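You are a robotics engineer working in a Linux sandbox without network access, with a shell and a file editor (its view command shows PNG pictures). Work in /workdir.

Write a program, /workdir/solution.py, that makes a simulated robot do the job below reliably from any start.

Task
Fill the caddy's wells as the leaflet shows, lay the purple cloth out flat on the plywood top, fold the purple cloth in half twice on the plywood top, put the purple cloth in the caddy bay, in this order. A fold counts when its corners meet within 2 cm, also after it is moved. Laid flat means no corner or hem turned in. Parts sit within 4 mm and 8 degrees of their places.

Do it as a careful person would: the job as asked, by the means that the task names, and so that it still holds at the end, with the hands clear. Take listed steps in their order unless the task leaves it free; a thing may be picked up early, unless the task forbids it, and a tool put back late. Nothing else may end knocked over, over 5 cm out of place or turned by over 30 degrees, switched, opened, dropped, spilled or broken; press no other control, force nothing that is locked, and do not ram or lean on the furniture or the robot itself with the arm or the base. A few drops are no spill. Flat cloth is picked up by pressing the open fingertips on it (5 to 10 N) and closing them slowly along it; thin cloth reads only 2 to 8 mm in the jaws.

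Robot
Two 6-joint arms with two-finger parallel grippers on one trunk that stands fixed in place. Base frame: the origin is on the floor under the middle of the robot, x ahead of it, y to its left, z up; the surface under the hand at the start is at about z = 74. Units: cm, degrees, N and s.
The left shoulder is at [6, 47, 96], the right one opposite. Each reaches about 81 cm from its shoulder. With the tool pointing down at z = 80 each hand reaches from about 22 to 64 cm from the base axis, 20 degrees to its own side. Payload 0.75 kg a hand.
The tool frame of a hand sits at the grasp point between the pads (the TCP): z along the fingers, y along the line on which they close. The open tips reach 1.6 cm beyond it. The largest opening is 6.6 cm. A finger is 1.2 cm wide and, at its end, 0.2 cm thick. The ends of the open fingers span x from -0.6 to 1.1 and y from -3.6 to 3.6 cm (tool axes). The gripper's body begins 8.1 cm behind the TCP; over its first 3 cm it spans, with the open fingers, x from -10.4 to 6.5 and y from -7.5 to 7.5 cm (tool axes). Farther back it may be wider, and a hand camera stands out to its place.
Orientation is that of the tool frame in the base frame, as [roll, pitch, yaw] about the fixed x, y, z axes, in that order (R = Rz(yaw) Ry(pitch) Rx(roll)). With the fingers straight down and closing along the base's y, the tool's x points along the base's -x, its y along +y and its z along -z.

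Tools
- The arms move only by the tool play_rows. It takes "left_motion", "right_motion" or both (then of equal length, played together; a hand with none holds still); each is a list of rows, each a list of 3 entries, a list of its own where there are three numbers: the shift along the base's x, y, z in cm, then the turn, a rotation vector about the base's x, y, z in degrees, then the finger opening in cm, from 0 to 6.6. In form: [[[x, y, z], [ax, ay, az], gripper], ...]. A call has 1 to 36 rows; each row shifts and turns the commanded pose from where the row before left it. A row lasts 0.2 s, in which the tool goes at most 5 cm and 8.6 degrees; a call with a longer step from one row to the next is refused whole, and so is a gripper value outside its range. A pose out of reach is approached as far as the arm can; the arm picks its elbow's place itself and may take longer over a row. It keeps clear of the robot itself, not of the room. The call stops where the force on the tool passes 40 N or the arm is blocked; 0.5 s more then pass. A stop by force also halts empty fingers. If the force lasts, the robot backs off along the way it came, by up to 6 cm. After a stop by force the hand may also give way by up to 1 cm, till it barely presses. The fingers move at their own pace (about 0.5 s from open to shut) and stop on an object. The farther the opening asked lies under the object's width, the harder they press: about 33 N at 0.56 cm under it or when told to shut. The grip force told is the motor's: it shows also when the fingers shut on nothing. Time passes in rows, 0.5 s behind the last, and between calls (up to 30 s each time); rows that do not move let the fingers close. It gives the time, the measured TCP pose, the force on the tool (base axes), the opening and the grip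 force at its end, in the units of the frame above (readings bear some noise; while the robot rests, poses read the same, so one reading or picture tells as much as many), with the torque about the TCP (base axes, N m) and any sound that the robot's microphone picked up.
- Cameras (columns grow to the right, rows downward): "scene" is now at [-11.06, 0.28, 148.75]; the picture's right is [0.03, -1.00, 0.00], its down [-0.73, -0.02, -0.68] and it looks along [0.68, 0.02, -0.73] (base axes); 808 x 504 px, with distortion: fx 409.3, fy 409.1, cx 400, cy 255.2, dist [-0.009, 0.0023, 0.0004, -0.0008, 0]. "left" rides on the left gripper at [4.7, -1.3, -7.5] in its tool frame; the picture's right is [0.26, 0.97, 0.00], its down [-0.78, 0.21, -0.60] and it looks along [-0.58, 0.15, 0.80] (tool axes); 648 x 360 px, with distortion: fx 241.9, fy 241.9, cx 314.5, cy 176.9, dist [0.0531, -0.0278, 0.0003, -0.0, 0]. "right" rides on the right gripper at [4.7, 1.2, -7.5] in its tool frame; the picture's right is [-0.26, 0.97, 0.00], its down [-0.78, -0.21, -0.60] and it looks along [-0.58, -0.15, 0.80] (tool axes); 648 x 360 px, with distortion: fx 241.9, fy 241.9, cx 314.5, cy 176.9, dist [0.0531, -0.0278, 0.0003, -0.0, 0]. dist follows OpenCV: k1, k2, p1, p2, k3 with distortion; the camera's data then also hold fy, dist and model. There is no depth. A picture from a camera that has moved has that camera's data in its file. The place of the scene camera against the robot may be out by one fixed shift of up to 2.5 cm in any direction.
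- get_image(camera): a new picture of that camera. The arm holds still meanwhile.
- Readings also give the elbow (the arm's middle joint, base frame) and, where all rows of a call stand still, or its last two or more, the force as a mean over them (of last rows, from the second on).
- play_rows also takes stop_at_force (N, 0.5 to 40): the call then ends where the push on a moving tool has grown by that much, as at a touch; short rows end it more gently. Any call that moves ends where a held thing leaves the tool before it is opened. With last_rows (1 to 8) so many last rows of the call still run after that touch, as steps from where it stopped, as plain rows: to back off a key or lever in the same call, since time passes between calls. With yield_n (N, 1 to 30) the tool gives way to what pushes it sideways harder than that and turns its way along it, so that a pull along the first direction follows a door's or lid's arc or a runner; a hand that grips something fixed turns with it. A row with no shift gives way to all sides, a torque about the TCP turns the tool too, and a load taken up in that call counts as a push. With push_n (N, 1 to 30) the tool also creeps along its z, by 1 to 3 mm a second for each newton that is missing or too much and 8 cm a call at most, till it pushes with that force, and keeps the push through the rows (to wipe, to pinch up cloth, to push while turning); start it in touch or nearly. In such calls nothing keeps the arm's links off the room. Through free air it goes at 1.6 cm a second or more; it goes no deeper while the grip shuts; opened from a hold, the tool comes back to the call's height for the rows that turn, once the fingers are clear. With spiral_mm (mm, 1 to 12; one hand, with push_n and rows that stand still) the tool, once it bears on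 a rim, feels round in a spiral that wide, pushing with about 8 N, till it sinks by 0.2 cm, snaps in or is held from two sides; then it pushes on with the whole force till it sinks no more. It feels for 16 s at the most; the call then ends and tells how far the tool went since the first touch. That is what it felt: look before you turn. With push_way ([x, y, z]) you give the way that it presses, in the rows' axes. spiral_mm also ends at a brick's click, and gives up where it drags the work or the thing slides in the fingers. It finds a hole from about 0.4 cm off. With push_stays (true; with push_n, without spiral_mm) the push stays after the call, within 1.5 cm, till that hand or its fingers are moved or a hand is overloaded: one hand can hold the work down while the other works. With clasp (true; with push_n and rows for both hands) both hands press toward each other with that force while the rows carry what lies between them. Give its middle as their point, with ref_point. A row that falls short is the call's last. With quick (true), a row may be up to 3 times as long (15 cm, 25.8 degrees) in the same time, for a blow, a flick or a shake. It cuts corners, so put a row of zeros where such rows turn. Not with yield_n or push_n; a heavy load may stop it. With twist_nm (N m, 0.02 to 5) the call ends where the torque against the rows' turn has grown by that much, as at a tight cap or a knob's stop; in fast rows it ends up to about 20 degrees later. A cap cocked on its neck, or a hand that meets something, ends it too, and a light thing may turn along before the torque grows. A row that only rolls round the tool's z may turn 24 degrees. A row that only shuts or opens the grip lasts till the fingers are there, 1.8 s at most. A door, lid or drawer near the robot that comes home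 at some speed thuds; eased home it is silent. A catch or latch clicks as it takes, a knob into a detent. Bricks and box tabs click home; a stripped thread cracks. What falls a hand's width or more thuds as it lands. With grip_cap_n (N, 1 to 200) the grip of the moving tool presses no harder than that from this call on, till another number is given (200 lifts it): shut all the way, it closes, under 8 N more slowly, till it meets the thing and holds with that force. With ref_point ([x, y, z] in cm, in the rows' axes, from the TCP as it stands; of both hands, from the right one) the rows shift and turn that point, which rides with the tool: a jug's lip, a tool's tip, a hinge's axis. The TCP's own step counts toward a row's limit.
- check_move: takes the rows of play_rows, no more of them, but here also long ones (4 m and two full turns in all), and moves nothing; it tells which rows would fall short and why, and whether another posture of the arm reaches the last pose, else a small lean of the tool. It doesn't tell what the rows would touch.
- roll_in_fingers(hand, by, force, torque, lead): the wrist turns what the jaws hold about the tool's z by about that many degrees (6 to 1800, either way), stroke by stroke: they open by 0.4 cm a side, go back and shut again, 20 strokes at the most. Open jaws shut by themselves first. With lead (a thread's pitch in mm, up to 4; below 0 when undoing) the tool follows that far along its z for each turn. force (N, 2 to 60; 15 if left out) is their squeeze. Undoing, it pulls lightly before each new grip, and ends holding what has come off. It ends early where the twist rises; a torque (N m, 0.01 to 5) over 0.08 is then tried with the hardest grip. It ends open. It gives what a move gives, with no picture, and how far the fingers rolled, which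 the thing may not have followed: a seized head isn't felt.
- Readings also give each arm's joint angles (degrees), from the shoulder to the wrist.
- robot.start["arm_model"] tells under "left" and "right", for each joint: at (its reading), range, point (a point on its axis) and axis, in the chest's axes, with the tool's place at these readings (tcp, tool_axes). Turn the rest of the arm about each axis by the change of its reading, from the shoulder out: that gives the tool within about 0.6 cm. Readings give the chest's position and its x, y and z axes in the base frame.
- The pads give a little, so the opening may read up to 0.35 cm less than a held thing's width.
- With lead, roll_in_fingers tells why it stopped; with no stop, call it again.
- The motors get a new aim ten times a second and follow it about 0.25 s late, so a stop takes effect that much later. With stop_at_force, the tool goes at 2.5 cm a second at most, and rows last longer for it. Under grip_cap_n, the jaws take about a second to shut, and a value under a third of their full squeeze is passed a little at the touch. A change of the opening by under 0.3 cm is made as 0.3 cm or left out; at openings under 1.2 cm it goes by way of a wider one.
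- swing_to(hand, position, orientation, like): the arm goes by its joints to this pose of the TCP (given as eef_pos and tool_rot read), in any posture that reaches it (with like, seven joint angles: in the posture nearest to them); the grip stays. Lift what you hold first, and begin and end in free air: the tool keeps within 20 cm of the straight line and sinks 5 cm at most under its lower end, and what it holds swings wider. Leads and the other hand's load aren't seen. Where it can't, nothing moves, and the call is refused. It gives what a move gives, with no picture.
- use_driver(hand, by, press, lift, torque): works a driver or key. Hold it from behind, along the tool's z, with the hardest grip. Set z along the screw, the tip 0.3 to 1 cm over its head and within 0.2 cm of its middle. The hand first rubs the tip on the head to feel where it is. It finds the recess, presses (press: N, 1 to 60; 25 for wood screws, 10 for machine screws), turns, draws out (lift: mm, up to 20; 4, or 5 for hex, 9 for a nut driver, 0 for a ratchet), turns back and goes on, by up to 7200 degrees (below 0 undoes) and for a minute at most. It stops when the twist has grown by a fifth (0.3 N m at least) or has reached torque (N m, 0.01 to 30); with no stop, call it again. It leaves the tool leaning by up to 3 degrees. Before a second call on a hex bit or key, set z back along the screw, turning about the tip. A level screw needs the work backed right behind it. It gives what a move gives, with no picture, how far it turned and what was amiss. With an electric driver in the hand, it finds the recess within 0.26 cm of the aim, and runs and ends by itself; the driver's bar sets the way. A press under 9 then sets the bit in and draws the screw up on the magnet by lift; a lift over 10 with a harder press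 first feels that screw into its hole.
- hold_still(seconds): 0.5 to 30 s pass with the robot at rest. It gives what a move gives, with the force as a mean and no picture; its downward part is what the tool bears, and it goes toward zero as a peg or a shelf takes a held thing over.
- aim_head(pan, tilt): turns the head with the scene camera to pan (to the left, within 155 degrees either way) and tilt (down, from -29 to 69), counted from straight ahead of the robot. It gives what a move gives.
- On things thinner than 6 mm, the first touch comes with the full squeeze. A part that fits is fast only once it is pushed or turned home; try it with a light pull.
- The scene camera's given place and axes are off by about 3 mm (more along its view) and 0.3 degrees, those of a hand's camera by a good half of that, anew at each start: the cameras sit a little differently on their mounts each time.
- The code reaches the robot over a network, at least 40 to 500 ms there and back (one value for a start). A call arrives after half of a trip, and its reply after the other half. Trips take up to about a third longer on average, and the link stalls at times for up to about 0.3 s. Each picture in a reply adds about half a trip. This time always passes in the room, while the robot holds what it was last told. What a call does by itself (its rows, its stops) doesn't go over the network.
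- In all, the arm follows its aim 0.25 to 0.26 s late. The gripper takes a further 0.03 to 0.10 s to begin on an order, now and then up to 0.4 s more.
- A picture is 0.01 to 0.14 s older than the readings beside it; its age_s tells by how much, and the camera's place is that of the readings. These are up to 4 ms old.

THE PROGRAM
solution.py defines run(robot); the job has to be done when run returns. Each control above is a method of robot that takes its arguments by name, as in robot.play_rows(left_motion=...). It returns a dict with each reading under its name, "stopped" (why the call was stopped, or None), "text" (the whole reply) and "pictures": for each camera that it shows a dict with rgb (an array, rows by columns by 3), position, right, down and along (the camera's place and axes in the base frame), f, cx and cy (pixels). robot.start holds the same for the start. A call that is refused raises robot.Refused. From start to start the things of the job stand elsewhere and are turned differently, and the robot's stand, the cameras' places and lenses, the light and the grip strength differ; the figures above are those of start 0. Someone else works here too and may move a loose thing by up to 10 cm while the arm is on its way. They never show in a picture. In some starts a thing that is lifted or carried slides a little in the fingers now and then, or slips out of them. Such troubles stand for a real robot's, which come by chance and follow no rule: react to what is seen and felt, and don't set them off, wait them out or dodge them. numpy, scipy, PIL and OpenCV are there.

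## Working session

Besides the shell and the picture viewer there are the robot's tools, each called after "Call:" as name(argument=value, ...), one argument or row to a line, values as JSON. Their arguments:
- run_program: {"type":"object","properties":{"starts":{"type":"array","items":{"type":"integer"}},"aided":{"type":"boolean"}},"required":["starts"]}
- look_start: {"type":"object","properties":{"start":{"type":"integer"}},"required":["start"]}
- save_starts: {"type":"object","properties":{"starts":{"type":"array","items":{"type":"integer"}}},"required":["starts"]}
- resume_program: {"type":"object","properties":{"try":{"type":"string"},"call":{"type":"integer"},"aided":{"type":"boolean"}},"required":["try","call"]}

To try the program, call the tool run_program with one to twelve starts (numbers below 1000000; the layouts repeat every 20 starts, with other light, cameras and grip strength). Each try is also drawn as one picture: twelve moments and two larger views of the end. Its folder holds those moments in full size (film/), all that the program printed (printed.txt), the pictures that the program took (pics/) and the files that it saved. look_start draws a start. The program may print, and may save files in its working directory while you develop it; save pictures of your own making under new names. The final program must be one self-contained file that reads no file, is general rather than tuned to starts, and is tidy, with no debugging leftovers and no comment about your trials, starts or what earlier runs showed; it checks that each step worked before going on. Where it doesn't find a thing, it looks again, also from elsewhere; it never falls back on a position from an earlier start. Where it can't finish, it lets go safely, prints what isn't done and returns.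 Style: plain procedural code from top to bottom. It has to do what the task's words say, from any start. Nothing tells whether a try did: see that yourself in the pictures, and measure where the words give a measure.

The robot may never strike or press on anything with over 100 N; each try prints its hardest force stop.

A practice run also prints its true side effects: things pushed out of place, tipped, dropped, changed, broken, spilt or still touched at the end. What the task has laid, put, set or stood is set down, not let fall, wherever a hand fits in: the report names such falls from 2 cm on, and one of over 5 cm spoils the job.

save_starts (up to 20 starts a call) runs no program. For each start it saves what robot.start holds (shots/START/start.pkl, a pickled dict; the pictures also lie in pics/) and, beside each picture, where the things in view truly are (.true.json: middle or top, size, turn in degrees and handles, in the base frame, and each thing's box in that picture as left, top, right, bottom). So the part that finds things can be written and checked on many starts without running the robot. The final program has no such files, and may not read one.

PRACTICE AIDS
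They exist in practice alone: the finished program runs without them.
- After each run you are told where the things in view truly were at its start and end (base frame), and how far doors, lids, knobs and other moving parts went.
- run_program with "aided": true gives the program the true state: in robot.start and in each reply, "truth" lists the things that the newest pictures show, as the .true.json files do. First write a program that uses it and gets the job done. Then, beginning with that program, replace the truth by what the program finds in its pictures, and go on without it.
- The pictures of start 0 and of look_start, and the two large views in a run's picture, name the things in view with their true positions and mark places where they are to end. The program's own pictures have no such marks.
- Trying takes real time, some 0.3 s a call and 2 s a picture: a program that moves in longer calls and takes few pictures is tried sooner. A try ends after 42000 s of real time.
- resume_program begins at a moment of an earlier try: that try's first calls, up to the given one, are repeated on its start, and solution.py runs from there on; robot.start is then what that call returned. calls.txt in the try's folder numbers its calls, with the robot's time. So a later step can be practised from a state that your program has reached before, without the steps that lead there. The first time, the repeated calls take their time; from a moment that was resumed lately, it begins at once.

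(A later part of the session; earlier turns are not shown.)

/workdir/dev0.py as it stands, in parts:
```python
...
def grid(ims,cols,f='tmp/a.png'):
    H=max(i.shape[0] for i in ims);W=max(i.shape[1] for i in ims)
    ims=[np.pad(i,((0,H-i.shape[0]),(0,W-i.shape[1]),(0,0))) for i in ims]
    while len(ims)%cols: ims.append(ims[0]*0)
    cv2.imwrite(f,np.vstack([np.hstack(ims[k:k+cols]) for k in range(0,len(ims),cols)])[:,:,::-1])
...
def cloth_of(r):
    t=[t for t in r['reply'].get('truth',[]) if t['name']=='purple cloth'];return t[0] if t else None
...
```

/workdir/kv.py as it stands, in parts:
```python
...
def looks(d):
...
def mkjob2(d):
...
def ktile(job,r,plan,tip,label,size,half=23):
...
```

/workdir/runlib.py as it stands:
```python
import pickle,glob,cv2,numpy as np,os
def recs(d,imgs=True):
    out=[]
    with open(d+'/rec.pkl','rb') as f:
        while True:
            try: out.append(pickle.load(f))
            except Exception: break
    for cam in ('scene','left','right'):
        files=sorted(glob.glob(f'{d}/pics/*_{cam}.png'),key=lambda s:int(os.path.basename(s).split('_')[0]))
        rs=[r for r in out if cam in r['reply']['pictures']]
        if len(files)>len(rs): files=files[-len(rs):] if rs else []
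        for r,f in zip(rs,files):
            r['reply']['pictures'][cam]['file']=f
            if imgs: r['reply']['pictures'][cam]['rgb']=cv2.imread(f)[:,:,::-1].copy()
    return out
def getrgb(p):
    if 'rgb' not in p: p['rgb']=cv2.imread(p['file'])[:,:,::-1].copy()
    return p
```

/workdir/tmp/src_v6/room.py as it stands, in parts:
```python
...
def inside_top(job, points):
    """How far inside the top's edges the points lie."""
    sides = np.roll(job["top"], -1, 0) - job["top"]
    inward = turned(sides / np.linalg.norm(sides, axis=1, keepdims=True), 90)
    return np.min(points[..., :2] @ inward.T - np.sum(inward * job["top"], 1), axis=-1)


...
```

```bash
cd /workdir; cat src/camera.py src/colours.py; cat kv.py jobat.py dev0.py; grep -h "GAPS fold1\|GAPS flat" runs/02[56]_start*/log.txt /dev/null -H | cut -c1-200
```

```text
# ----------------------------------------------------------------- cameras

def camera_of(picture):
    """The picture with its camera's place and axes as arrays."""
    axes = np.array([picture["right"], picture["down"], picture["along"]], float)
    u, _, vt = np.linalg.svd(axes)
    return {"rgb": picture["rgb"], "pos": np.array(picture["position"], float), "axes": u @ vt,
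            "f": np.array([picture["f"], picture.get("fy", picture["f"])], float),
            "centre": np.array([picture["cx"], picture["cy"]], float),
            "dist": np.array(picture.get("dist", np.zeros(5)), float)}


def distort(cam, x, y):
    k1, k2, p1, p2, k3 = cam["dist"]
    r2 = np.minimum(x * x + y * y, 2.6)
    gain = 1 + r2 * (k1 + r2 * (k2 + r2 * k3))
    return (x * gain + 2 * p1 * x * y + p2 * (r2 + 2 * x * x),
            y * gain + p1 * (r2 + 2 * y * y) + 2 * p2 * x * y)


def project(cam, points):
    local = (np.asarray(points, float) - cam["pos"]) @ cam["axes"].T
    depth = np.maximum(local[..., 2], 0.3)
    return np.stack(distort(cam, local[..., 0] / depth, local[..., 1] / depth), -1) * cam["f"] + cam["centre"]


def rays(cam, pixels):
    seen = (np.asarray(pixels, float) - cam["centre"]) / cam["f"]
    x, y = seen[..., 0], seen[..., 1]
    for _ in range(8):
        dx, dy = distort(cam, x, y)
        x, y = x + seen[..., 0] - dx, y + seen[..., 1] - dy
    return np.stack([x, y, np.ones_like(x)], -1) @ cam["axes"]


def on_plane(cam, pixels, z):
    """Where the pixels' rays meet the level plane at height z."""
    way = rays(cam, pixels)
    return cam["pos"] + way * ((z - cam["pos"][2]) / np.minimum(way[..., 2], -1e-3))[..., None]


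def sample(image, pixels):
    pixels = np.asarray(pixels, np.float32)
    flat = pixels.reshape(-1, 2)
    padded = np.zeros((-(-len(flat) // 1024) * 1024, 2), np.float32)
    padded[:len(flat)] = flat
    values = cv2.remap(image, padded.reshape(-1, 1024, 2), None, cv2.INTER_LINEAR, borderMode=cv2.BORDER_REPLICATE)
    return values.reshape((-1,) + image.shape[2:])[:len(flat)].reshape(pixels.shape[:-1] + image.shape[2:])


def in_picture(cam, pixels, margin=2):
    rows, cols = cam["rgb"].shape[:2]
    u, v = pixels[..., 0], pixels[..., 1]
    return (u >= margin) & (u <= cols - 1 - margin) & (v >= margin) & (v <= rows - 1 - margin)


def moved(cam, change):
    """The camera shifted (cm) and turned about its own place (degrees)."""
    return dict(cam, pos=cam["pos"] + change[:3], axes=cam["axes"] @ rot_vec(change[3:]).T)


FINGER_SHAPES = ([(0.0, -0.2, 1.75), (1.3, -0.2, 1.75), (0.0, 0.3, 1.75), (1.3, 0.3, 1.75), (2.5, 0.2, -4.0),
                  (2.5, 2.2, -4.0), (-0.5, -0.1, -4.0), (-0.5, 2.2, -4.0)],
                 [(2.5, 0.2, -3.9), (2.5, 2.6, -3.9), (-0.5, -0.1, -3.9), (-0.5, 2.6, -3.9), (3.1, 0.2, -4.9),
                  (3.1, 2.8, -4.9), (2.9, 0.2, -6.3), (2.9, 2.8, -6.3), (-1.5, -0.1, -7.5), (-1.5, 2.8, -7.5)])


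def blot(mask, cam, corners, grow=0):
    """Mark in mask what the convex body with these corners covers."""
    corners = np.asarray(corners, float)
    depth = (corners - cam["pos"]) @ cam["axes"][2]
    if depth.max() < 0.3:
        return
    hull = cv2.convexHull(np.clip(project(cam, corners), -3000, 3000).round().astype(np.int32))
    cv2.fillConvexPoly(mask, hull, 1)
    if grow:
        cv2.polylines(mask, [hull], True, 1, 2 * grow)


def finger_mask(cam, pos, rot, opening):
    mask = np.zeros(cam["rgb"].shape[:2], np.uint8)
    for side in (-1, 1):
        for shape in FINGER_SHAPES:
            corners = (np.array(shape) + [0, opening / 2, 0]) * [1, side, 1]
            blot(mask, cam, pos + corners @ rot.T, 3)
    return mask


def visible(cam, pixels):
    """Which pixels lie in the picture and are not hidden."""
    seen = in_picture(cam, pixels, 3)
    if "hidden" in cam:
        u, v = np.where(seen[..., None], pixels, 0).round().astype(int).T
        seen &= cam["hidden"][v, u].T == 0
    return seen


def edge_pixels(cam, edges):
    """Pixels of model edge points, and their normals in the picture."""
    pixels = project(cam, edges[:, :3])
    along = project(cam, edges[:, :3] + 0.02 * edges[:, 3:6]) - pixels
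    normal = np.stack([along[:, 1], -along[:, 0]], 1) / np.maximum(np.linalg.norm(along, axis=1), 1e-9)[:, None]
    outward = project(cam, edges[:, :3] + 0.02 * edges[:, 6:9]) - pixels
    return pixels, normal * np.sign(np.sum(normal * outward, 1))[:, None]


def profiles(image, pixels, normals, reach):
    """The image's values across each edge point, in half-pixel steps, averaged a little along the edge."""
    steps = np.arange(-reach - 1, reach + 1.01, 0.5)
    line = pixels[:, None] + normals[:, None] * steps[:, None]
    side = normals[:, None, ::-1] * [1, -1]
    return steps[2:-2], sum(sample(image, line + k * side) for k in (-1, 0, 1)) / 3


def best_peak(steps, strength):
    """Place and height of the strongest inner peak of each row, nearer peaks preferred."""
    inner = strength[:, 1:-1]
    peaks = np.where((inner >= strength[:, :-2]) & (inner >= strength[:, 2:]), inner, 0)
    best = np.argmax(peaks * (1 - 0.5 * (steps[1:-1] / steps[-1]) ** 2), 1)
    rows = np.arange(len(best))
    before, top, after = strength[rows, best], strength[rows, best + 1], strength[rows, best + 2]
    fine = np.clip(0.5 * (after - before) / np.maximum(2 * top - before - after, 1e-6), -0.5, 0.5)
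    return steps[best + 1] + 0.5 * fine, peaks[rows, best]


def solve_edges(pixels_of, values, goal, normals, weights, information, middle, scale):
    """Robust Gauss-Newton: bring the model's pixels onto the found edges, under a Gaussian prior."""
    for _ in range(3):
        now = pixels_of(values)
        miss = np.sum((goal - now) * normals, 1)
        slopes = np.stack([np.sum((pixels_of(values + 1e-3 * e) - now) * normals, 1) / 1e-3
                           for e in np.eye(len(values))], 1)
        trust = weights / (1 + (miss / scale) ** 2) ** 2
        gained = slopes.T @ (slopes * trust[:, None])
        values = values + np.linalg.solve(gained + information,
                                          slopes.T @ (trust * miss) + information @ (middle - values))
    return values, gained, miss


# ----------------------------------------------------------------- colours

# Tints are red and blue against green, as logarithms, counted from grey; a hue is the tint's direction.
WOOD_TINT = np.array([0.17, -0.30], np.float32)
WOOD, DARK, GREY, PALE, UNSEEN, PURPLE = range(6)
HUES = {"blue": (100, 157, 0.3), "teal": (157, 199, 0.3), "green": (199, 255, 0.3),
        "tin": (255, 292, 0.6), "orange": (292, 327, 0.6), "red": (327, 380, 0.5)}
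COLOUR = {name: PURPLE + 1 + k for k, name in enumerate(HUES)}


def tints(cam, neutral):
    rgb = cv2.GaussianBlur(cam["rgb"].astype(np.float32), (0, 0), 0.7) + 4
    return np.log(rgb[..., [0, 2]] / rgb[..., 1:2]) - neutral


def grey_of(cam):
    return cv2.GaussianBlur(cam["rgb"].astype(np.float32).mean(2), (0, 0), 0.6)


def light_of(cam, points):
    """The camera's colour cast and the top's brightness, read from the wood at these points; None if too few show it."""
    pixels = project(cam, points)
    pixels = pixels[visible(cam, pixels) & ((points - cam["pos"]) @ cam["axes"][2] > 3)]
    if len(pixels) < 60:
        return None
    values, levels = sample(tints(cam, WOOD_TINT), pixels), sample(grey_of(cam), pixels)
    near = (np.linalg.norm(values, axis=1) < 0.28) & (levels > 0.6 * np.percentile(levels, 80))
    return (np.median(values[near], 0), float(np.median(levels[near]))) if near.sum() >= 40 else None


def colour_classes(cam):
    """Each pixel as wood, dark, grey, pale, purple, or the colour of one of the parts."""
    cast, level = cam["light"]
    tint, brightness = tints(cam, cast), grey_of(cam) / level
    hue = np.degrees(np.arctan2(tint[..., 1], tint[..., 0]))
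    strength = np.linalg.norm(tint, axis=2)
    classes = np.where(tint @ WOOD_TINT > 0.55 * WOOD_TINT @ WOOD_TINT, WOOD, PALE).astype(np.uint8)
    classes[(brightness < 0.85) & (classes == PALE)] = GREY
    classes[(brightness < 0.25) | ((brightness < 0.42) & (classes == GREY))] = DARK
    classes[(hue > 20) & (hue < 100) & (strength > 0.3) & (brightness > 0.15)] = PURPLE
    for name, (first, last, least) in HUES.items():
        classes[((hue - first) % 360 < last - first) & (strength > least) & (brightness > 0.12)] = COLOUR[name]
    if "hidden" in cam:
        classes[cam["hidden"] > 0] = UNSEEN
    return classes
# kv.py cols size RUNDIR[:a-b]... : every look of lay_flat with the move that followed and true corners
from t36 import *
import re,ast
def looks(d):
    job,R=mkjob2(d);L=open('runs/'+d+'/log.txt').read().split('\n');out=[]
    sh=None
    for k,l in enumerate(L):
        m=re.match(r'\[(\d+) (\d+) \d+\] (SEE|FOLD1|FOLD2|BAY)',l)
        if not m: continue
        i=int(m[1]);r=R[i];plan=None;tip=None
        for l2 in L[k+1:]:
            if ' SEE ' in l2: break
            if ' plan ' in l2: plan=eval(l2[l2.index('[['):])
            if ' gathered ' in l2 and tip is None: tip=eval(l2[l2.index('[('):])[0][0]
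        out.append((i,r,plan,tip))
    return job,R,out
def mkjob2(d):
    R=recs('runs/'+d,False)
    r=[r for r in R if r['name']=='get_image' and 'scene' in r['reply']['pictures']][0]
    for p in R[0]['reply']['pictures'].values(): getrgb(p)
    rob=types.SimpleNamespace(start=R[0]['reply'],aim_head=lambda **k:R[0]['reply'],get_image=lambda camera:(getrgb(r['reply']['pictures']['scene']),r['reply'])[1])
    job=new_job(rob);assert find_caddy(job);job['seated']=set(PARTS)
    T={t['name']:t for x in R[:6] for t in x['reply'].get('truth',[])}
    job['shift']=job['caddy']['pos']-at_height(T['care kit caddy']['centre'],74) if 'care kit caddy' in T else job['caddy']['pos']-at_height(np.add(T['caddy bay']['top'][:2],[6.4,0]),74) if 'caddy bay' in T else np.zeros(3)
    return job,R
def ktile(job,r,plan,tip,label,size,half=23):
    cam=moved(camera_of(getrgb(r['reply']['pictures']['scene'])),job['scene_error']);o=outline_of(cam,74.2)
    c=(o.max(0)+o.min(0))/2;cell=2*half/size
    im=top_view(cam,cam['rgb'],(c[0]-half,c[0]+half-cell/2),(c[1]-half,c[1]+half-cell/2),74.3,cell)[0][::-1,::-1].copy()
    m=purple_mask(cam)>0;g=np.percentile(cam['rgb'][m].mean(1),90)
    im=np.clip(im*(150/g),0,255).astype(np.uint8)
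    px=lambda p:(int(round(size-1-(p[1]-c[1]+half)/cell)),int(round(size-1-(p[0]-c[0]+half)/cell)));pc=lambda z:px((z.real,z.imag))
    t=cloth_of(r)
    if t:
        for j,p in enumerate(np.array(t['own_corners'])+job['shift']): cv2.putText(im,'ABCD'[j],tuple(np.add(px(p),(-3,4)).tolist()),0,.35,(0,200,0) if p[2]<74.35 else (255,0,0),1)
    if plan:
        cl=cloth_model(job,o,False);cv2.polylines(im,[np.array([px(p) for p in box_corners(*cl['square'],(30,30))])],True,(0,160,160),1)
        e=plan[0];cv2.circle(im,pc(e[0]),3,(255,0,0),1);cv2.line(im,pc(e[0]),pc(e[1]),(255,0,0),1)
    if tip: cv2.circle(im,px(tip),4,(255,255,0),1)
    cv2.putText(im,'%s %.2f'%(label,t['lies_open'] if t else 0),(3,12),0,.42,(0,0,0),1)
    return im
if __name__=='__main__':
    cols,size=int(sys.argv[1]),int(sys.argv[2]);out=[]
    for a in sys.argv[3:]:
        d,*s=a.split(':');job,R,L=looks(d)
        if s: x,y=s[0].split('-');L=L[int(x):int(y)]
        out+=[ktile(job,r,p,t,'%s/%d'%(d.split('start')[1],i),size) for i,r,p,t in L]
    grid(out,cols)
# jobat.py run:recindex ... -> tmp/res.py with the job as it was after that record; prints the call number to resume from
import sys,os,pickle,base64,numpy as np,traceback
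from runlib import *
class Stop(BaseException): pass
def job_at(d,n):
    R=recs('/workdir/runs/'+d,False);G={}
    exec(compile(open('/workdir/runs/%s/solution.py'%d).read(),'s.py','exec'),G)
    def give(r):
        for p in r['reply']['pictures'].values():
            if 'file' in p: getrgb(p)
        return r['reply']
    class Rb:
        class Refused(Exception): pass
        k=0
        def __getattr__(s,name):
            def call(**a):
                s.k+=1
                if s.k>n: raise Stop()
                assert R[s.k]['name']==name,(s.k,name,R[s.k]['name'])
                return give(R[s.k])
            return call
    rb=Rb();rb.start=give(R[0]);here=os.getcwd();os.chdir('/tmp')
    if os.path.exists('log.txt'): os.remove('log.txt')
    found={}
    def tracer(frame,event,arg):
        if event=='return' and frame.f_code.co_name in('new_job','resumed'): found['job']=arg
    sys.setprofile(tracer)
    try: G['run'](rb)
    except Stop: pass
    finally: sys.setprofile(None);os.chdir(here)
    job=found['job'];truth=job.pop('robot').truth
    calls=len(open('/workdir/runs/%s/calls.txt'%d).read().strip().split('\n'))
    return job,truth,calls-(len(R)-1)+n
if __name__=='__main__':
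    out={}
    for a in sys.argv[1:]:
        d,n=a.split(':');job,truth,call=job_at(d,int(n))
        out[tuple(truth['caddy bay']['top'][:2])]=job;print(d,'resume at call',call,truth['purple cloth'])
    open('tmp/res.py','w').write('''
import base64 as _b64
_JOBS = %r


def resumed(robot):
    jobs = _pickle.loads(_b64.b64decode(_JOBS))
    bay = np.array(robot.truth['caddy bay']['top'][:2])
    job = jobs[min(jobs, key=lambda k: np.linalg.norm(bay - k))]
    job['robot'] = robot
    return job
'''%base64.b64encode(pickle.dumps(out)).decode())
import time,types,sys,lib0,pickle
from runlib import *
for _f in open('/workdir/src/ORDER').read().split(): exec(compile(open(f'/workdir/src/{_f}.py').read(),_f+'.py','exec'))
np.set_printoptions(precision=2,suppress=True,linewidth=200)
def note(*a): pass
def grid(ims,cols,f='tmp/a.png'):
    H=max(i.shape[0] for i in ims);W=max(i.shape[1] for i in ims)
    ims=[np.pad(i,((0,H-i.shape[0]),(0,W-i.shape[1]),(0,0))) for i in ims]
    while len(ims)%cols: ims.append(ims[0]*0)
    cv2.imwrite(f,np.vstack([np.hstack(ims[k:k+cols]) for k in range(0,len(ims),cols)])[:,:,::-1])
def cloth_tile(cam,t,label,size=260,half=24,shift=0):
    o=outline_of(cam,74.3)
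    if o is None: return np.zeros((size,size,3),np.uint8)
    c=(o.max(0)+o.min(0))/2;cell=2*half/size
    im=top_view(cam,cam['rgb'],(c[0]-half,c[0]+half-cell/2),(c[1]-half,c[1]+half-cell/2),74.3,cell)[0][::-1,::-1].copy()
    im=np.clip(im*(150/max(np.percentile(im.mean(2),80),1)),0,255).astype(np.uint8)
    px=lambda p:tuple(int(round(v)) for v in (size-1-(p[1]-c[1]+half)/cell,size-1-(p[0]-c[0]+half)/cell))
    for p in o[::4]: cv2.circle(im,px(p),0,(255,255,255),-1)
    for k in tips_of(o):
        cv2.line(im,px(k['xy']),px(k['xy']+direction(k['inward'])*2),(255,0,0),1);cv2.putText(im,'%d'%k['angle'],px(k['xy']-direction(k['inward'])*2+[-.5,1.5]),0,.33,(0,0,0),1)
    if t:
        for j,p in enumerate(np.array(t['own_corners'])+shift): cv2.circle(im,px(p),3,(0,255,0),1)
    cv2.putText(im,'%s %.2f/%s'%(label,area_of(o)/784,t['lies_open'] if t else ''),(3,12),0,.42,(255,255,0),1)
    return im
def cloth_of(r):
    t=[t for t in r['reply'].get('truth',[]) if t['name']=='purple cloth'];return t[0] if t else None
def square_tile(cam,t,label,size=260,half=26):
    o=outline_of(cam,74.3)
    im=cloth_tile(cam,t,label,size,half)
    if o is None: return im
    c=(o.max(0)+o.min(0))/2;cell=2*half/size
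    px=lambda p:tuple(int(round(v)) for v in (size-1-(p[1]-c[1]+half)/cell,size-1-(p[0]-c[0]+half)/cell))
    m,yaw,sc=fit_square(o)
    cv2.polylines(im,[np.array([px(p) for p in box_corners(m,yaw,(28,28))])],True,(0,255,255),1)
    G=gaps_of(o,m,yaw)
    cv2.putText(im,'%.0f %s'%(sc,[round(g['depth'],1) for g in G[:4]]),(3,size-5),0,.42,(0,0,0),1)
    return im
runs/025_start1/log.txt:[105 237 1131] GAPS flat [29.4, 29.1, 28.2, 29.7, 41.8, 40.5] [[61.3, 5.2, 74.1], [31.9, 4.6, 74.1], [31.3, 34.3, 74.1], [60.4, 33.4, 75.3]] top 75.3
runs/025_start1/log.txt:[125 289 1397] GAPS fold1 [0.4, 2.0, 28.7, 29.8, 30.2, 28.3] [[42.5, 4.7, 74.1], [42.7, 5.1, 74.1], [44.7, 34.8, 74.2], [44.5, 33.3, 75.5]] top 76.7
runs/025_start16/log.txt:[87 222 1108] GAPS flat [29.4, 29.6, 29.6, 29.3, 41.9, 41.5] [[23.0, 9.5, 74.1], [22.5, 38.9, 74.1], [51.8, 40.0, 74.1], [52.6, 10.4, 74.1]] top 74.6
runs/025_start16/log.txt:[109 279 1396] GAPS fold1 [29.5, 29.7, 0.5, 0.6, 29.9, 29.3] [[42.8, 10.6, 74.1], [41.9, 40.1, 74.1], [42.3, 40.5, 74.2], [43.2, 10.8, 74.2]] top 75.6
runs/025_start4/log.txt:[123 293 1371] GAPS flat [29.4, 29.4, 29.4, 29.6, 41.8, 41.5] [[56.0, 38.3, 74.1], [26.6, 38.2, 74.3], [26.6, 8.6, 74.1], [56.0, 8.9, 74.4]] top 74.9
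runs/025_start4/log.txt:[144 348 1759] GAPS fold1 [2.3, 2.5, 29.7, 29.8, 30.0, 29.7] [[43.9, 39.6, 74.1], [41.6, 39.5, 74.1], [41.2, 9.7, 74.3], [43.7, 9.9, 74.3]] top 75.4
runs/025_start6/log.txt:[96 225 1068] GAPS flat [29.5, 29.1, 29.1, 29.7, 42.1, 40.9] [[55.1, 26.9, 74.1], [56.6, -2.6, 74.1], [27.0, -4.4, 74.1], [26.1, 24.7, 74.7]] top 74.8
runs/025_start6/log.txt:[116 276 1378] GAPS fold1 [29.7, 29.5, 1.7, 4.1, 31.2, 28.1] [[40.3, 28.4, 74.1], [43.9, -1.1, 74.1], [40.2, -2.8, 74.1], [39.9, 26.7, 74.1]] top 75.8
runs/026_start0/log.txt:[117 284 1679] GAPS flat [27.8, 29.5, 29.4, 27.6, 41.6, 39.2] [[52.8, 5.0, 74.6], [49.6, 32.6, 74.1], [22.0, 32.9, 74.3], [23.4, 3.4, 74.2]] top 74.9
runs/026_start0/log.txt:[140 338 2093] GAPS fold1 [28.3, 29.6, 1.7, 2.2, 30.4, 27.5] [[40.4, 4.8, 74.5], [40.6, 33.1, 74.3], [41.1, 35.2, 74.1], [41.9, 5.6, 74.1]] top 76.1
runs/026_start13/log.txt:[69 156 786] GAPS flat [29.1, 29.6, 29.5, 29.0, 42.0, 40.9] [[56.9, 28.1, 74.1], [27.8, 26.5, 74.2], [28.1, -2.5, 74.1], [57.7, -1.4, 74.3]] top 74.9
runs/026_start13/log.txt:[93 203 1144] GAPS fold1 [2.4, 1.1, 29.6, 28.2, 30.6, 27.2] [[40.2, 29.4, 74.3], [40.2, 27.0, 74.1], [41.5, -1.2, 74.1], [41.2, -0.2, 74.3]] top 76.0
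runs/026_start14/log.txt:[123 297 1837] GAPS flat [29.4, 28.8, 28.9, 29.1, 41.9, 40.2] [[25.5, 8.8, 74.8], [26.2, 38.2, 74.1], [55.3, 38.3, 74.8], [54.4, 9.5, 75.0]] top 75.2
runs/026_start14/log.txt:[148 359 2332] GAPS fold1 [29.6, 29.3, 2.5, 0.6, 29.5, 29.3] [[42.8, 10.4, 74.1], [42.0, 40.0, 74.2], [42.4, 39.9, 74.7], [40.5, 10.7, 74.9]] top 75.7
runs/026_start18/log.txt:[63 134 640] GAPS flat [28.9, 29.4, 29.3, 29.2, 41.5, 41.1] [[51.9, 38.0, 74.1], [23.0, 36.7, 74.9], [23.7, 7.5, 74.5], [53.1, 8.7, 74.1]] top 74.9
runs/026_start18/log.txt:[86 191 1090] GAPS fold1 [1.0, 0.9, 29.6, 29.6, 29.8, 29.4] [[42.1, 38.9, 74.1], [41.1, 38.7, 74.1], [40.6, 9.1, 74.1], [41.5, 9.3, 74.1]] top 75.7
runs/026_start3/log.txt:[90 213 1239] GAPS flat [29.6, 28.3, 29.6, 29.3, 41.9, 40.7] [[18.3, 9.0, 74.1], [19.9, 38.6, 74.1], [49.2, 37.3, 74.1], [47.9, 9.0, 74.1]] top 75.4
runs/026_start3/log.txt:[113 269 1737] GAPS fold1 [29.8, 28.5, 2.1, 1.4, 30.6, 27.7] [[39.7, 8.8, 74.5], [41.5, 38.5, 74.1], [40.4, 39.4, 74.2], [39.5, 10.9, 74.5]] top 76.1
runs/026_start5/log.txt:[73 196 1046] GAPS flat [28.7, 28.1, 29.6, 28.1, 41.9, 39.0] [[16.5, 9.8, 74.1], [18.0, 38.4, 75.0], [46.1, 39.4, 74.8], [46.1, 11.3, 74.1]] top 75.5
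runs/026_start5/log.txt:[96 261 1610] GAPS fold1 [28.3, 28.1, 2.2, 2.3, 29.8, 26.5] [[43.0, 10.7, 74.2], [40.7, 38.9, 74.1], [42.3, 40.5, 74.6], [41.6, 12.4, 74.3]] top 76.2
```

```bash
cd /workdir; cat > t40.py <<'E'
from kv import *
import glob
for d in sorted(glob.glob('runs/02[56]_start*')):
    d=d.split('/')[1]
    job,R=mkjob2(d)
    bay=job['caddy']['pos'][:2]-[6.4,0]
    ys=np.arange(40,90,.05)
    e=[ys[np.argmax(inside_top(job,np.c_[np.full(len(ys),x),ys])<0)]-bay[1]-74 for x in (30,36,42,50,58)]
    print(d,bay.round(1),round(job['caddy']['yaw'],2),np.round(e,2),job['top'].round(0).tolist())
E
python3 t40.py
```

```text
025_start0 [34.8 -9.1] -0.34 [0.53 0.53 0.48 0.43 0.33] [[92.0, 65.0], [22.0, 66.0], [22.0, -64.0], [92.0, -63.0]]
025_start1 [44.3 -9.4] 0.19 [0.44 0.44 0.44 0.44 0.44] [[102.0, -64.0], [100.0, 65.0], [29.0, 65.0], [28.0, 6.0], [29.0, -64.0]]
025_start10 [ 39.3 -11.3] -0.27 [0.75 0.7  0.65 0.6  0.55] [[96.0, 63.0], [24.0, 64.0], [23.0, -9.0], [24.0, -66.0], [96.0, -66.0]]
025_start12 [ 38.8 -14. ] -0.26 [0.56 0.56 0.56 0.56 0.56] [[96.0, 60.0], [24.0, 60.0], [24.0, -69.0], [96.0, -68.0]]
025_start15 [ 29.2 -13.5] -0.09 [0.51 0.51 0.51 0.51 0.51] [[86.0, 61.0], [22.0, 61.0], [22.0, -69.0], [86.0, -68.0]]
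025_start16 [34.1 -4.9] -0.13 [0.89 0.84 0.84 0.74 0.69] [[91.0, 70.0], [22.0, 70.0], [22.0, -60.0], [91.0, -59.0]]
025_start17 [ 44.2 -10.3] 0.31 [0.87 0.87 0.87 0.87 0.87] [[101.0, -64.0], [100.0, 64.0], [29.0, 64.0], [28.0, 62.0], [29.0, -64.0], [30.0, -66.0]]
025_start2 [34.4 -1.1] 0.01 [0.51 0.46 0.41 0.36 0.31] [[92.0, -56.0], [90.0, 73.0], [20.0, 74.0], [22.0, -56.0]]
025_start3 [31.  -4.8] -0.1 [0.73 0.68 0.58 0.43 0.33] [[88.0, -59.0], [88.0, 69.0], [24.0, 70.0], [24.0, -60.0], [33.0, -60.0]]
025_start4 [39.4 -5.6] -0.33 [1.08 1.03 0.98 0.93 0.88] [[97.0, 69.0], [25.0, 70.0], [23.0, -6.0], [24.0, -59.0], [25.0, -60.0], [96.0, -60.0]]
025_start6 [ 39.  -19.3] -0.72 [0.84 0.84 0.84 0.84 0.84] [[97.0, 56.0], [24.0, 56.0], [22.0, -71.0], [24.0, -74.0], [95.0, -74.0]]
025_start8 [38.7 -5.2] -0.38 [0.71 0.71 0.71 0.71 0.71] [[96.0, 70.0], [24.0, 70.0], [22.0, -6.0], [22.0, -58.0], [24.0, -60.0], [95.0, -60.0]]
026_start0 [34.8 -9.1] -0.34 [0.53 0.53 0.48 0.43 0.33] [[92.0, 65.0], [22.0, 66.0], [22.0, -64.0], [92.0, -63.0]]
026_start1 [44.3 -9.3] 0.09 [0.79 0.79 0.74 0.69 0.59] [[101.0, -64.0], [100.0, 65.0], [30.0, 66.0], [28.0, 64.0], [28.0, -63.0], [30.0, -65.0]]
026_start11 [39.8 -6.1] 0.07 [0.19 0.24 0.29 0.34 0.39] [[96.0, 68.0], [24.0, 68.0], [24.0, -30.0], [25.0, -62.0], [96.0, -60.0]]
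026_start13 [ 40.2 -15. ] 0.16 [0.58 0.68 0.73 0.88 0.98] [[96.0, 60.0], [24.0, 60.0], [24.0, -20.0], [25.0, -70.0], [42.0, -70.0], [97.0, -69.0]]
026_start14 [39.2 -6.1] -0.12 [1.07 1.02 0.97 0.92 0.87] [[96.0, 68.0], [25.0, 69.0], [24.0, 68.0], [22.0, -19.0], [23.0, -59.0], [25.0, -62.0], [96.0, -60.0]]
026_start18 [34.7 -8.6] -0.23 [0.57 0.57 0.52 0.47 0.37] [[92.0, 66.0], [22.0, 66.0], [22.0, -64.0], [91.0, -63.0]]
026_start19 [39.7 -3.6] 0.01 [1.09 1.04 0.99 0.94 0.89] [[96.0, 71.0], [25.0, 72.0], [24.0, -56.0], [26.0, -59.0], [96.0, -58.0]]
026_start2 [34.5 -1.2] 0.03 [0.61 0.56 0.51 0.46 0.41] [[92.0, -56.0], [91.0, 73.0], [20.0, 74.0], [19.0, 68.0], [22.0, -56.0]]
026_start3 [31.2 -4.8] -0.13 [0.78 0.78 0.73 0.63 0.58] [[88.0, 70.0], [24.0, 70.0], [25.0, -60.0], [74.0, -60.0], [88.0, -58.0]]
026_start5 [29.2 -3.9] -0.38 [0.85 0.8  0.75 0.7  0.65] [[86.0, 70.0], [22.0, 71.0], [22.0, -59.0], [86.0, -58.0]]
026_start7 [29.9 -3.8] -0.02 [0.9 0.9 0.9 0.9 0.9] [[86.0, 71.0], [22.0, 71.0], [23.0, -60.0], [87.0, -58.0], [88.0, 41.0]]
026_start9 [40.1 -5.6] -0.25 [0.63 0.63 0.63 0.63 0.63] [[97.0, 69.0], [25.0, 69.0], [24.0, -8.0], [25.0, -60.0], [97.0, -60.0]]
```

```bash
cd /workdir; cat > t41.py <<'E'
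from kv import *
out=[]
for d in sys.argv[1:]:
    job,R,L=looks(d)
    for i,r,p,t in L[-3:]:
        out.append(ktile(job,r,None,None,'%s/%d'%(d,i),300,21))
grid(out,6)
E
python3 t41.py 025_start0 025_start8 025_start12 026_start7 026_start9 026_start2 026_start19 026_start1 026_start11 025_start10
```

```text
(no output)
```

View /workdir/tmp/a.png

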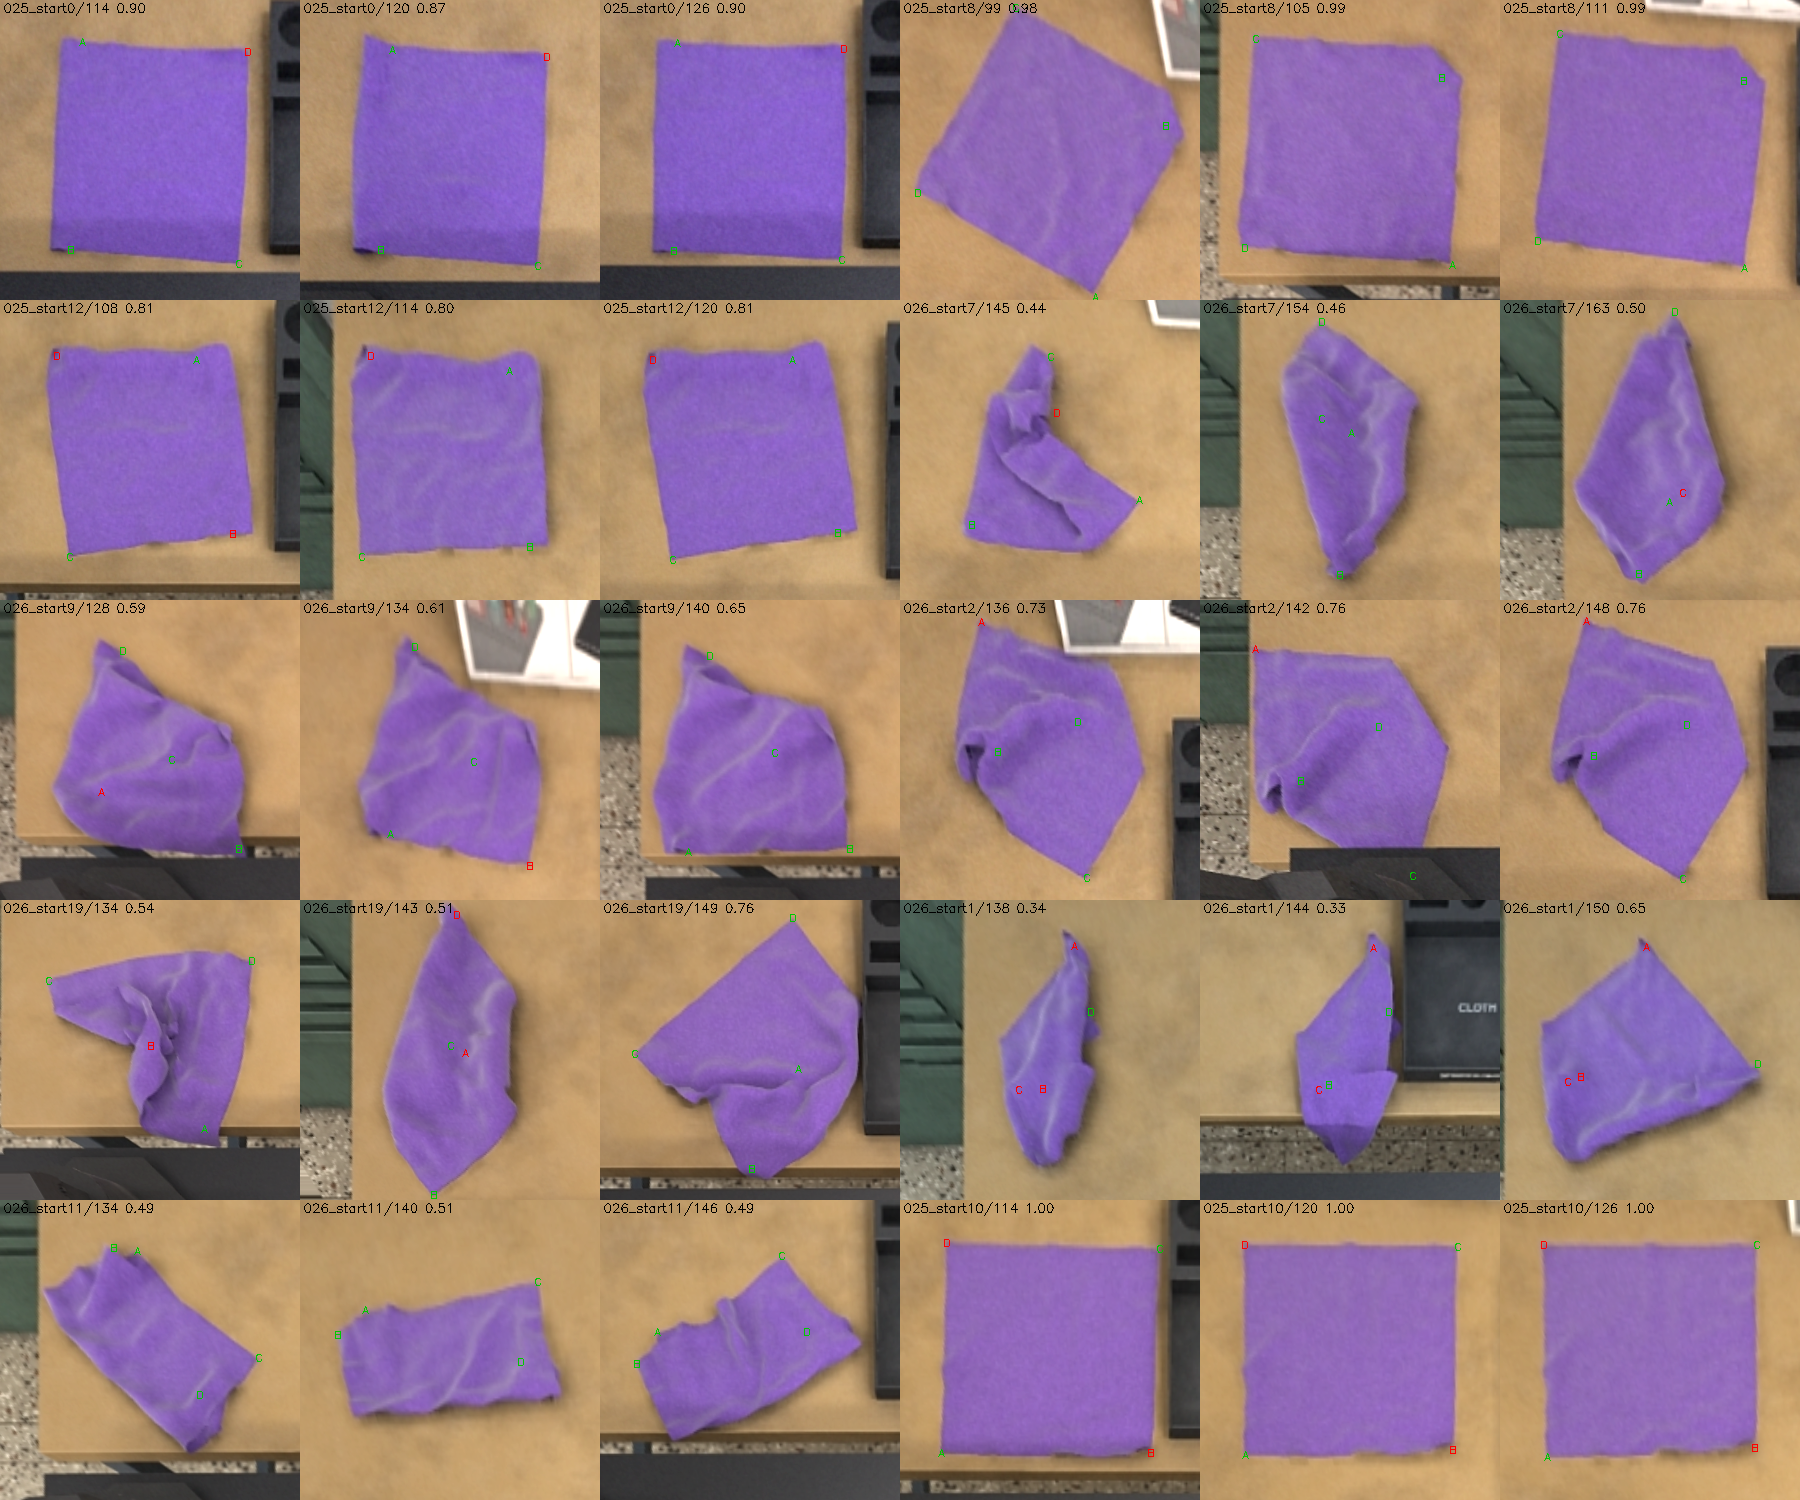

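```bash
cd /workdir; cat > t42.py <<'E'
from dev0 import *
import glob
for d in sorted(glob.glob('runs/0*_start*')):
    try: R=recs(d,False)
    except Exception as e: continue
    bay=None;last=None
    for i,r in enumerate(R):
        for t in r['reply'].get('truth',[]) or []:
            if t['name']=='caddy bay' and bay is None: bay=np.array(t['top'][:2])
        t=cloth_of(r)
        if t and bay is not None and 'own_corners' in t:
            c=np.array(t['own_corners'])
            over=np.maximum(bay[0]-13.6-c[:,0],c[:,1]-bay[1]-74)
            s=[(round(o,1),round(z-74.1,1)) for o,z in zip(over,c[:,2]) if o>0.2 and 55<z<75.5]
            if s and s!=last and r['name']=='get_image': print(d[5:],i,[(float(a),float(b)) for a,b in s],t['lies_open']);last=s
E
python3 t42.py | head -70
```

```text
006_start2 64 [(4.4, 0.0)] 0.75
006_start2 73 [(4.6, -2.1)] 0.91
008_start6 75 [(1.0, 0.1)] 0.5
008_start6 85 [(0.4, 0.0)] 0.53
009_start1 53 [(0.5, 0.0)] 0.47
009_start1 89 [(3.9, -0.3)] 0.79
009_start4 62 [(3.7, -1.7)] 0.83
009_start6 44 [(1.7, -8.6)] 0.58
009_start6 53 [(1.5, -0.3), (0.5, 0.6), (1.3, -14.7)] 0.71
009_start6 71 [(3.6, 0.2)] 0.89
009_start8 44 [(1.0, -7.0)] 0.58
009_start9 35 [(0.8, 1.1)] 0.35
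009_start9 62 [(1.4, 0.0)] 0.3
009_start9 80 [(2.7, -8.4), (1.0, 0.0)] 0.53
010_start1 71 [(0.8, 0.0)] 1.0
010_start10 62 [(2.4, -0.1)] 0.29
010_start10 89 [(2.7, -0.3)] 0.4
010_start11 77 [(2.5, -0.2)] 0.98
010_start6 70 [(3.0, -1.4)] 0.65
010_start9 80 [(0.5, 0.7)] 0.72
011_start1 1 [(0.8, 0.0)] 1.0
011_start1 7 [(0.9, 0.0)] 0.98
011_start1 9 [(1.1, 0.0)] 0.73
011_start1 12 [(1.3, 0.0)] 0.6
011_start1 15 [(1.2, 0.0)] 0.61
011_start1 18 [(1.3, 0.0)] 0.61
011_start1 30 [(0.8, 0.0)] 0.48
012_start1 1 [(0.8, 0.0)] 1.0
012_start1 21 [(3.0, -0.1)] 1.0
012_start1 29 [(3.0, -0.2)] 0.97
012_start1 31 [(1.3, -1.2)] 0.96
014_start1 1 [(3.0, -0.1)] 1.0
014_start1 45 [(2.0, 0.0)] 0.54
014_start1 48 [(2.0, 0.1)] 0.54
014_start1 58 [(0.5, 0.0)] 0.52
015_start1 1 [(3.0, -0.1)] 1.0
025_start1 69 [(0.7, 0.0)] 0.95
025_start10 60 [(0.7, 0.0), (1.5, -7.7)] 0.67
025_start10 72 [(1.7, 0.0)] 0.87
025_start10 90 [(3.8, -2.2)] 0.98
025_start10 96 [(1.1, 0.0)] 0.99
025_start12 90 [(0.9, 0.1)] 0.8
025_start12 102 [(0.2, 0.0)] 0.8
025_start16 69 [(2.4, -0.4), (0.6, 0.0)] 0.97
025_start17 69 [(1.9, 0.3)] 0.85
025_start17 75 [(2.8, 0.2)] 0.85
025_start17 93 [(1.9, 0.0)] 0.99
025_start17 117 [(0.4, 0.1), (0.9, 0.0)] 1.0
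025_start17 123 [(1.0, 0.1), (1.5, 0.0)] 1.0
025_start2 63 [(0.9, 0.2)] 0.59
025_start3 105 [(3.6, -1.9)] 0.44
025_start3 111 [(2.5, -0.2)] 0.42
025_start4 69 [(2.6, -0.8), (2.9, -0.1)] 0.99
025_start4 87 [(1.1, 0.0)] 0.99
025_start6 66 [(1.1, 0.6)] 0.99
025_start6 78 [(0.3, 0.0)] 0.98
025_start8 63 [(0.8, -4.1)] 0.54
025_start8 75 [(0.6, -5.5)] 0.71
025_start8 93 [(2.5, -6.7)] 0.95
026_start0 99 [(0.6, 0.2)] 0.98
026_start1 69 [(0.7, 0.0)] 0.67
026_start1 75 [(1.6, -3.1)] 0.67
026_start1 87 [(1.1, -0.1)] 0.63
026_start1 99 [(1.7, -2.2)] 0.68
026_start11 54 [(3.7, -1.6)] 0.59
026_start11 66 [(1.3, 0.7)] 0.76
026_start11 116 [(1.1, 0.0)] 0.42
026_start13 45 [(2.0, 0.0)] 0.47
026_start13 57 [(1.1, 0.1)] 0.99
026_start14 51 [(0.2, 0.4)] 0.43
```

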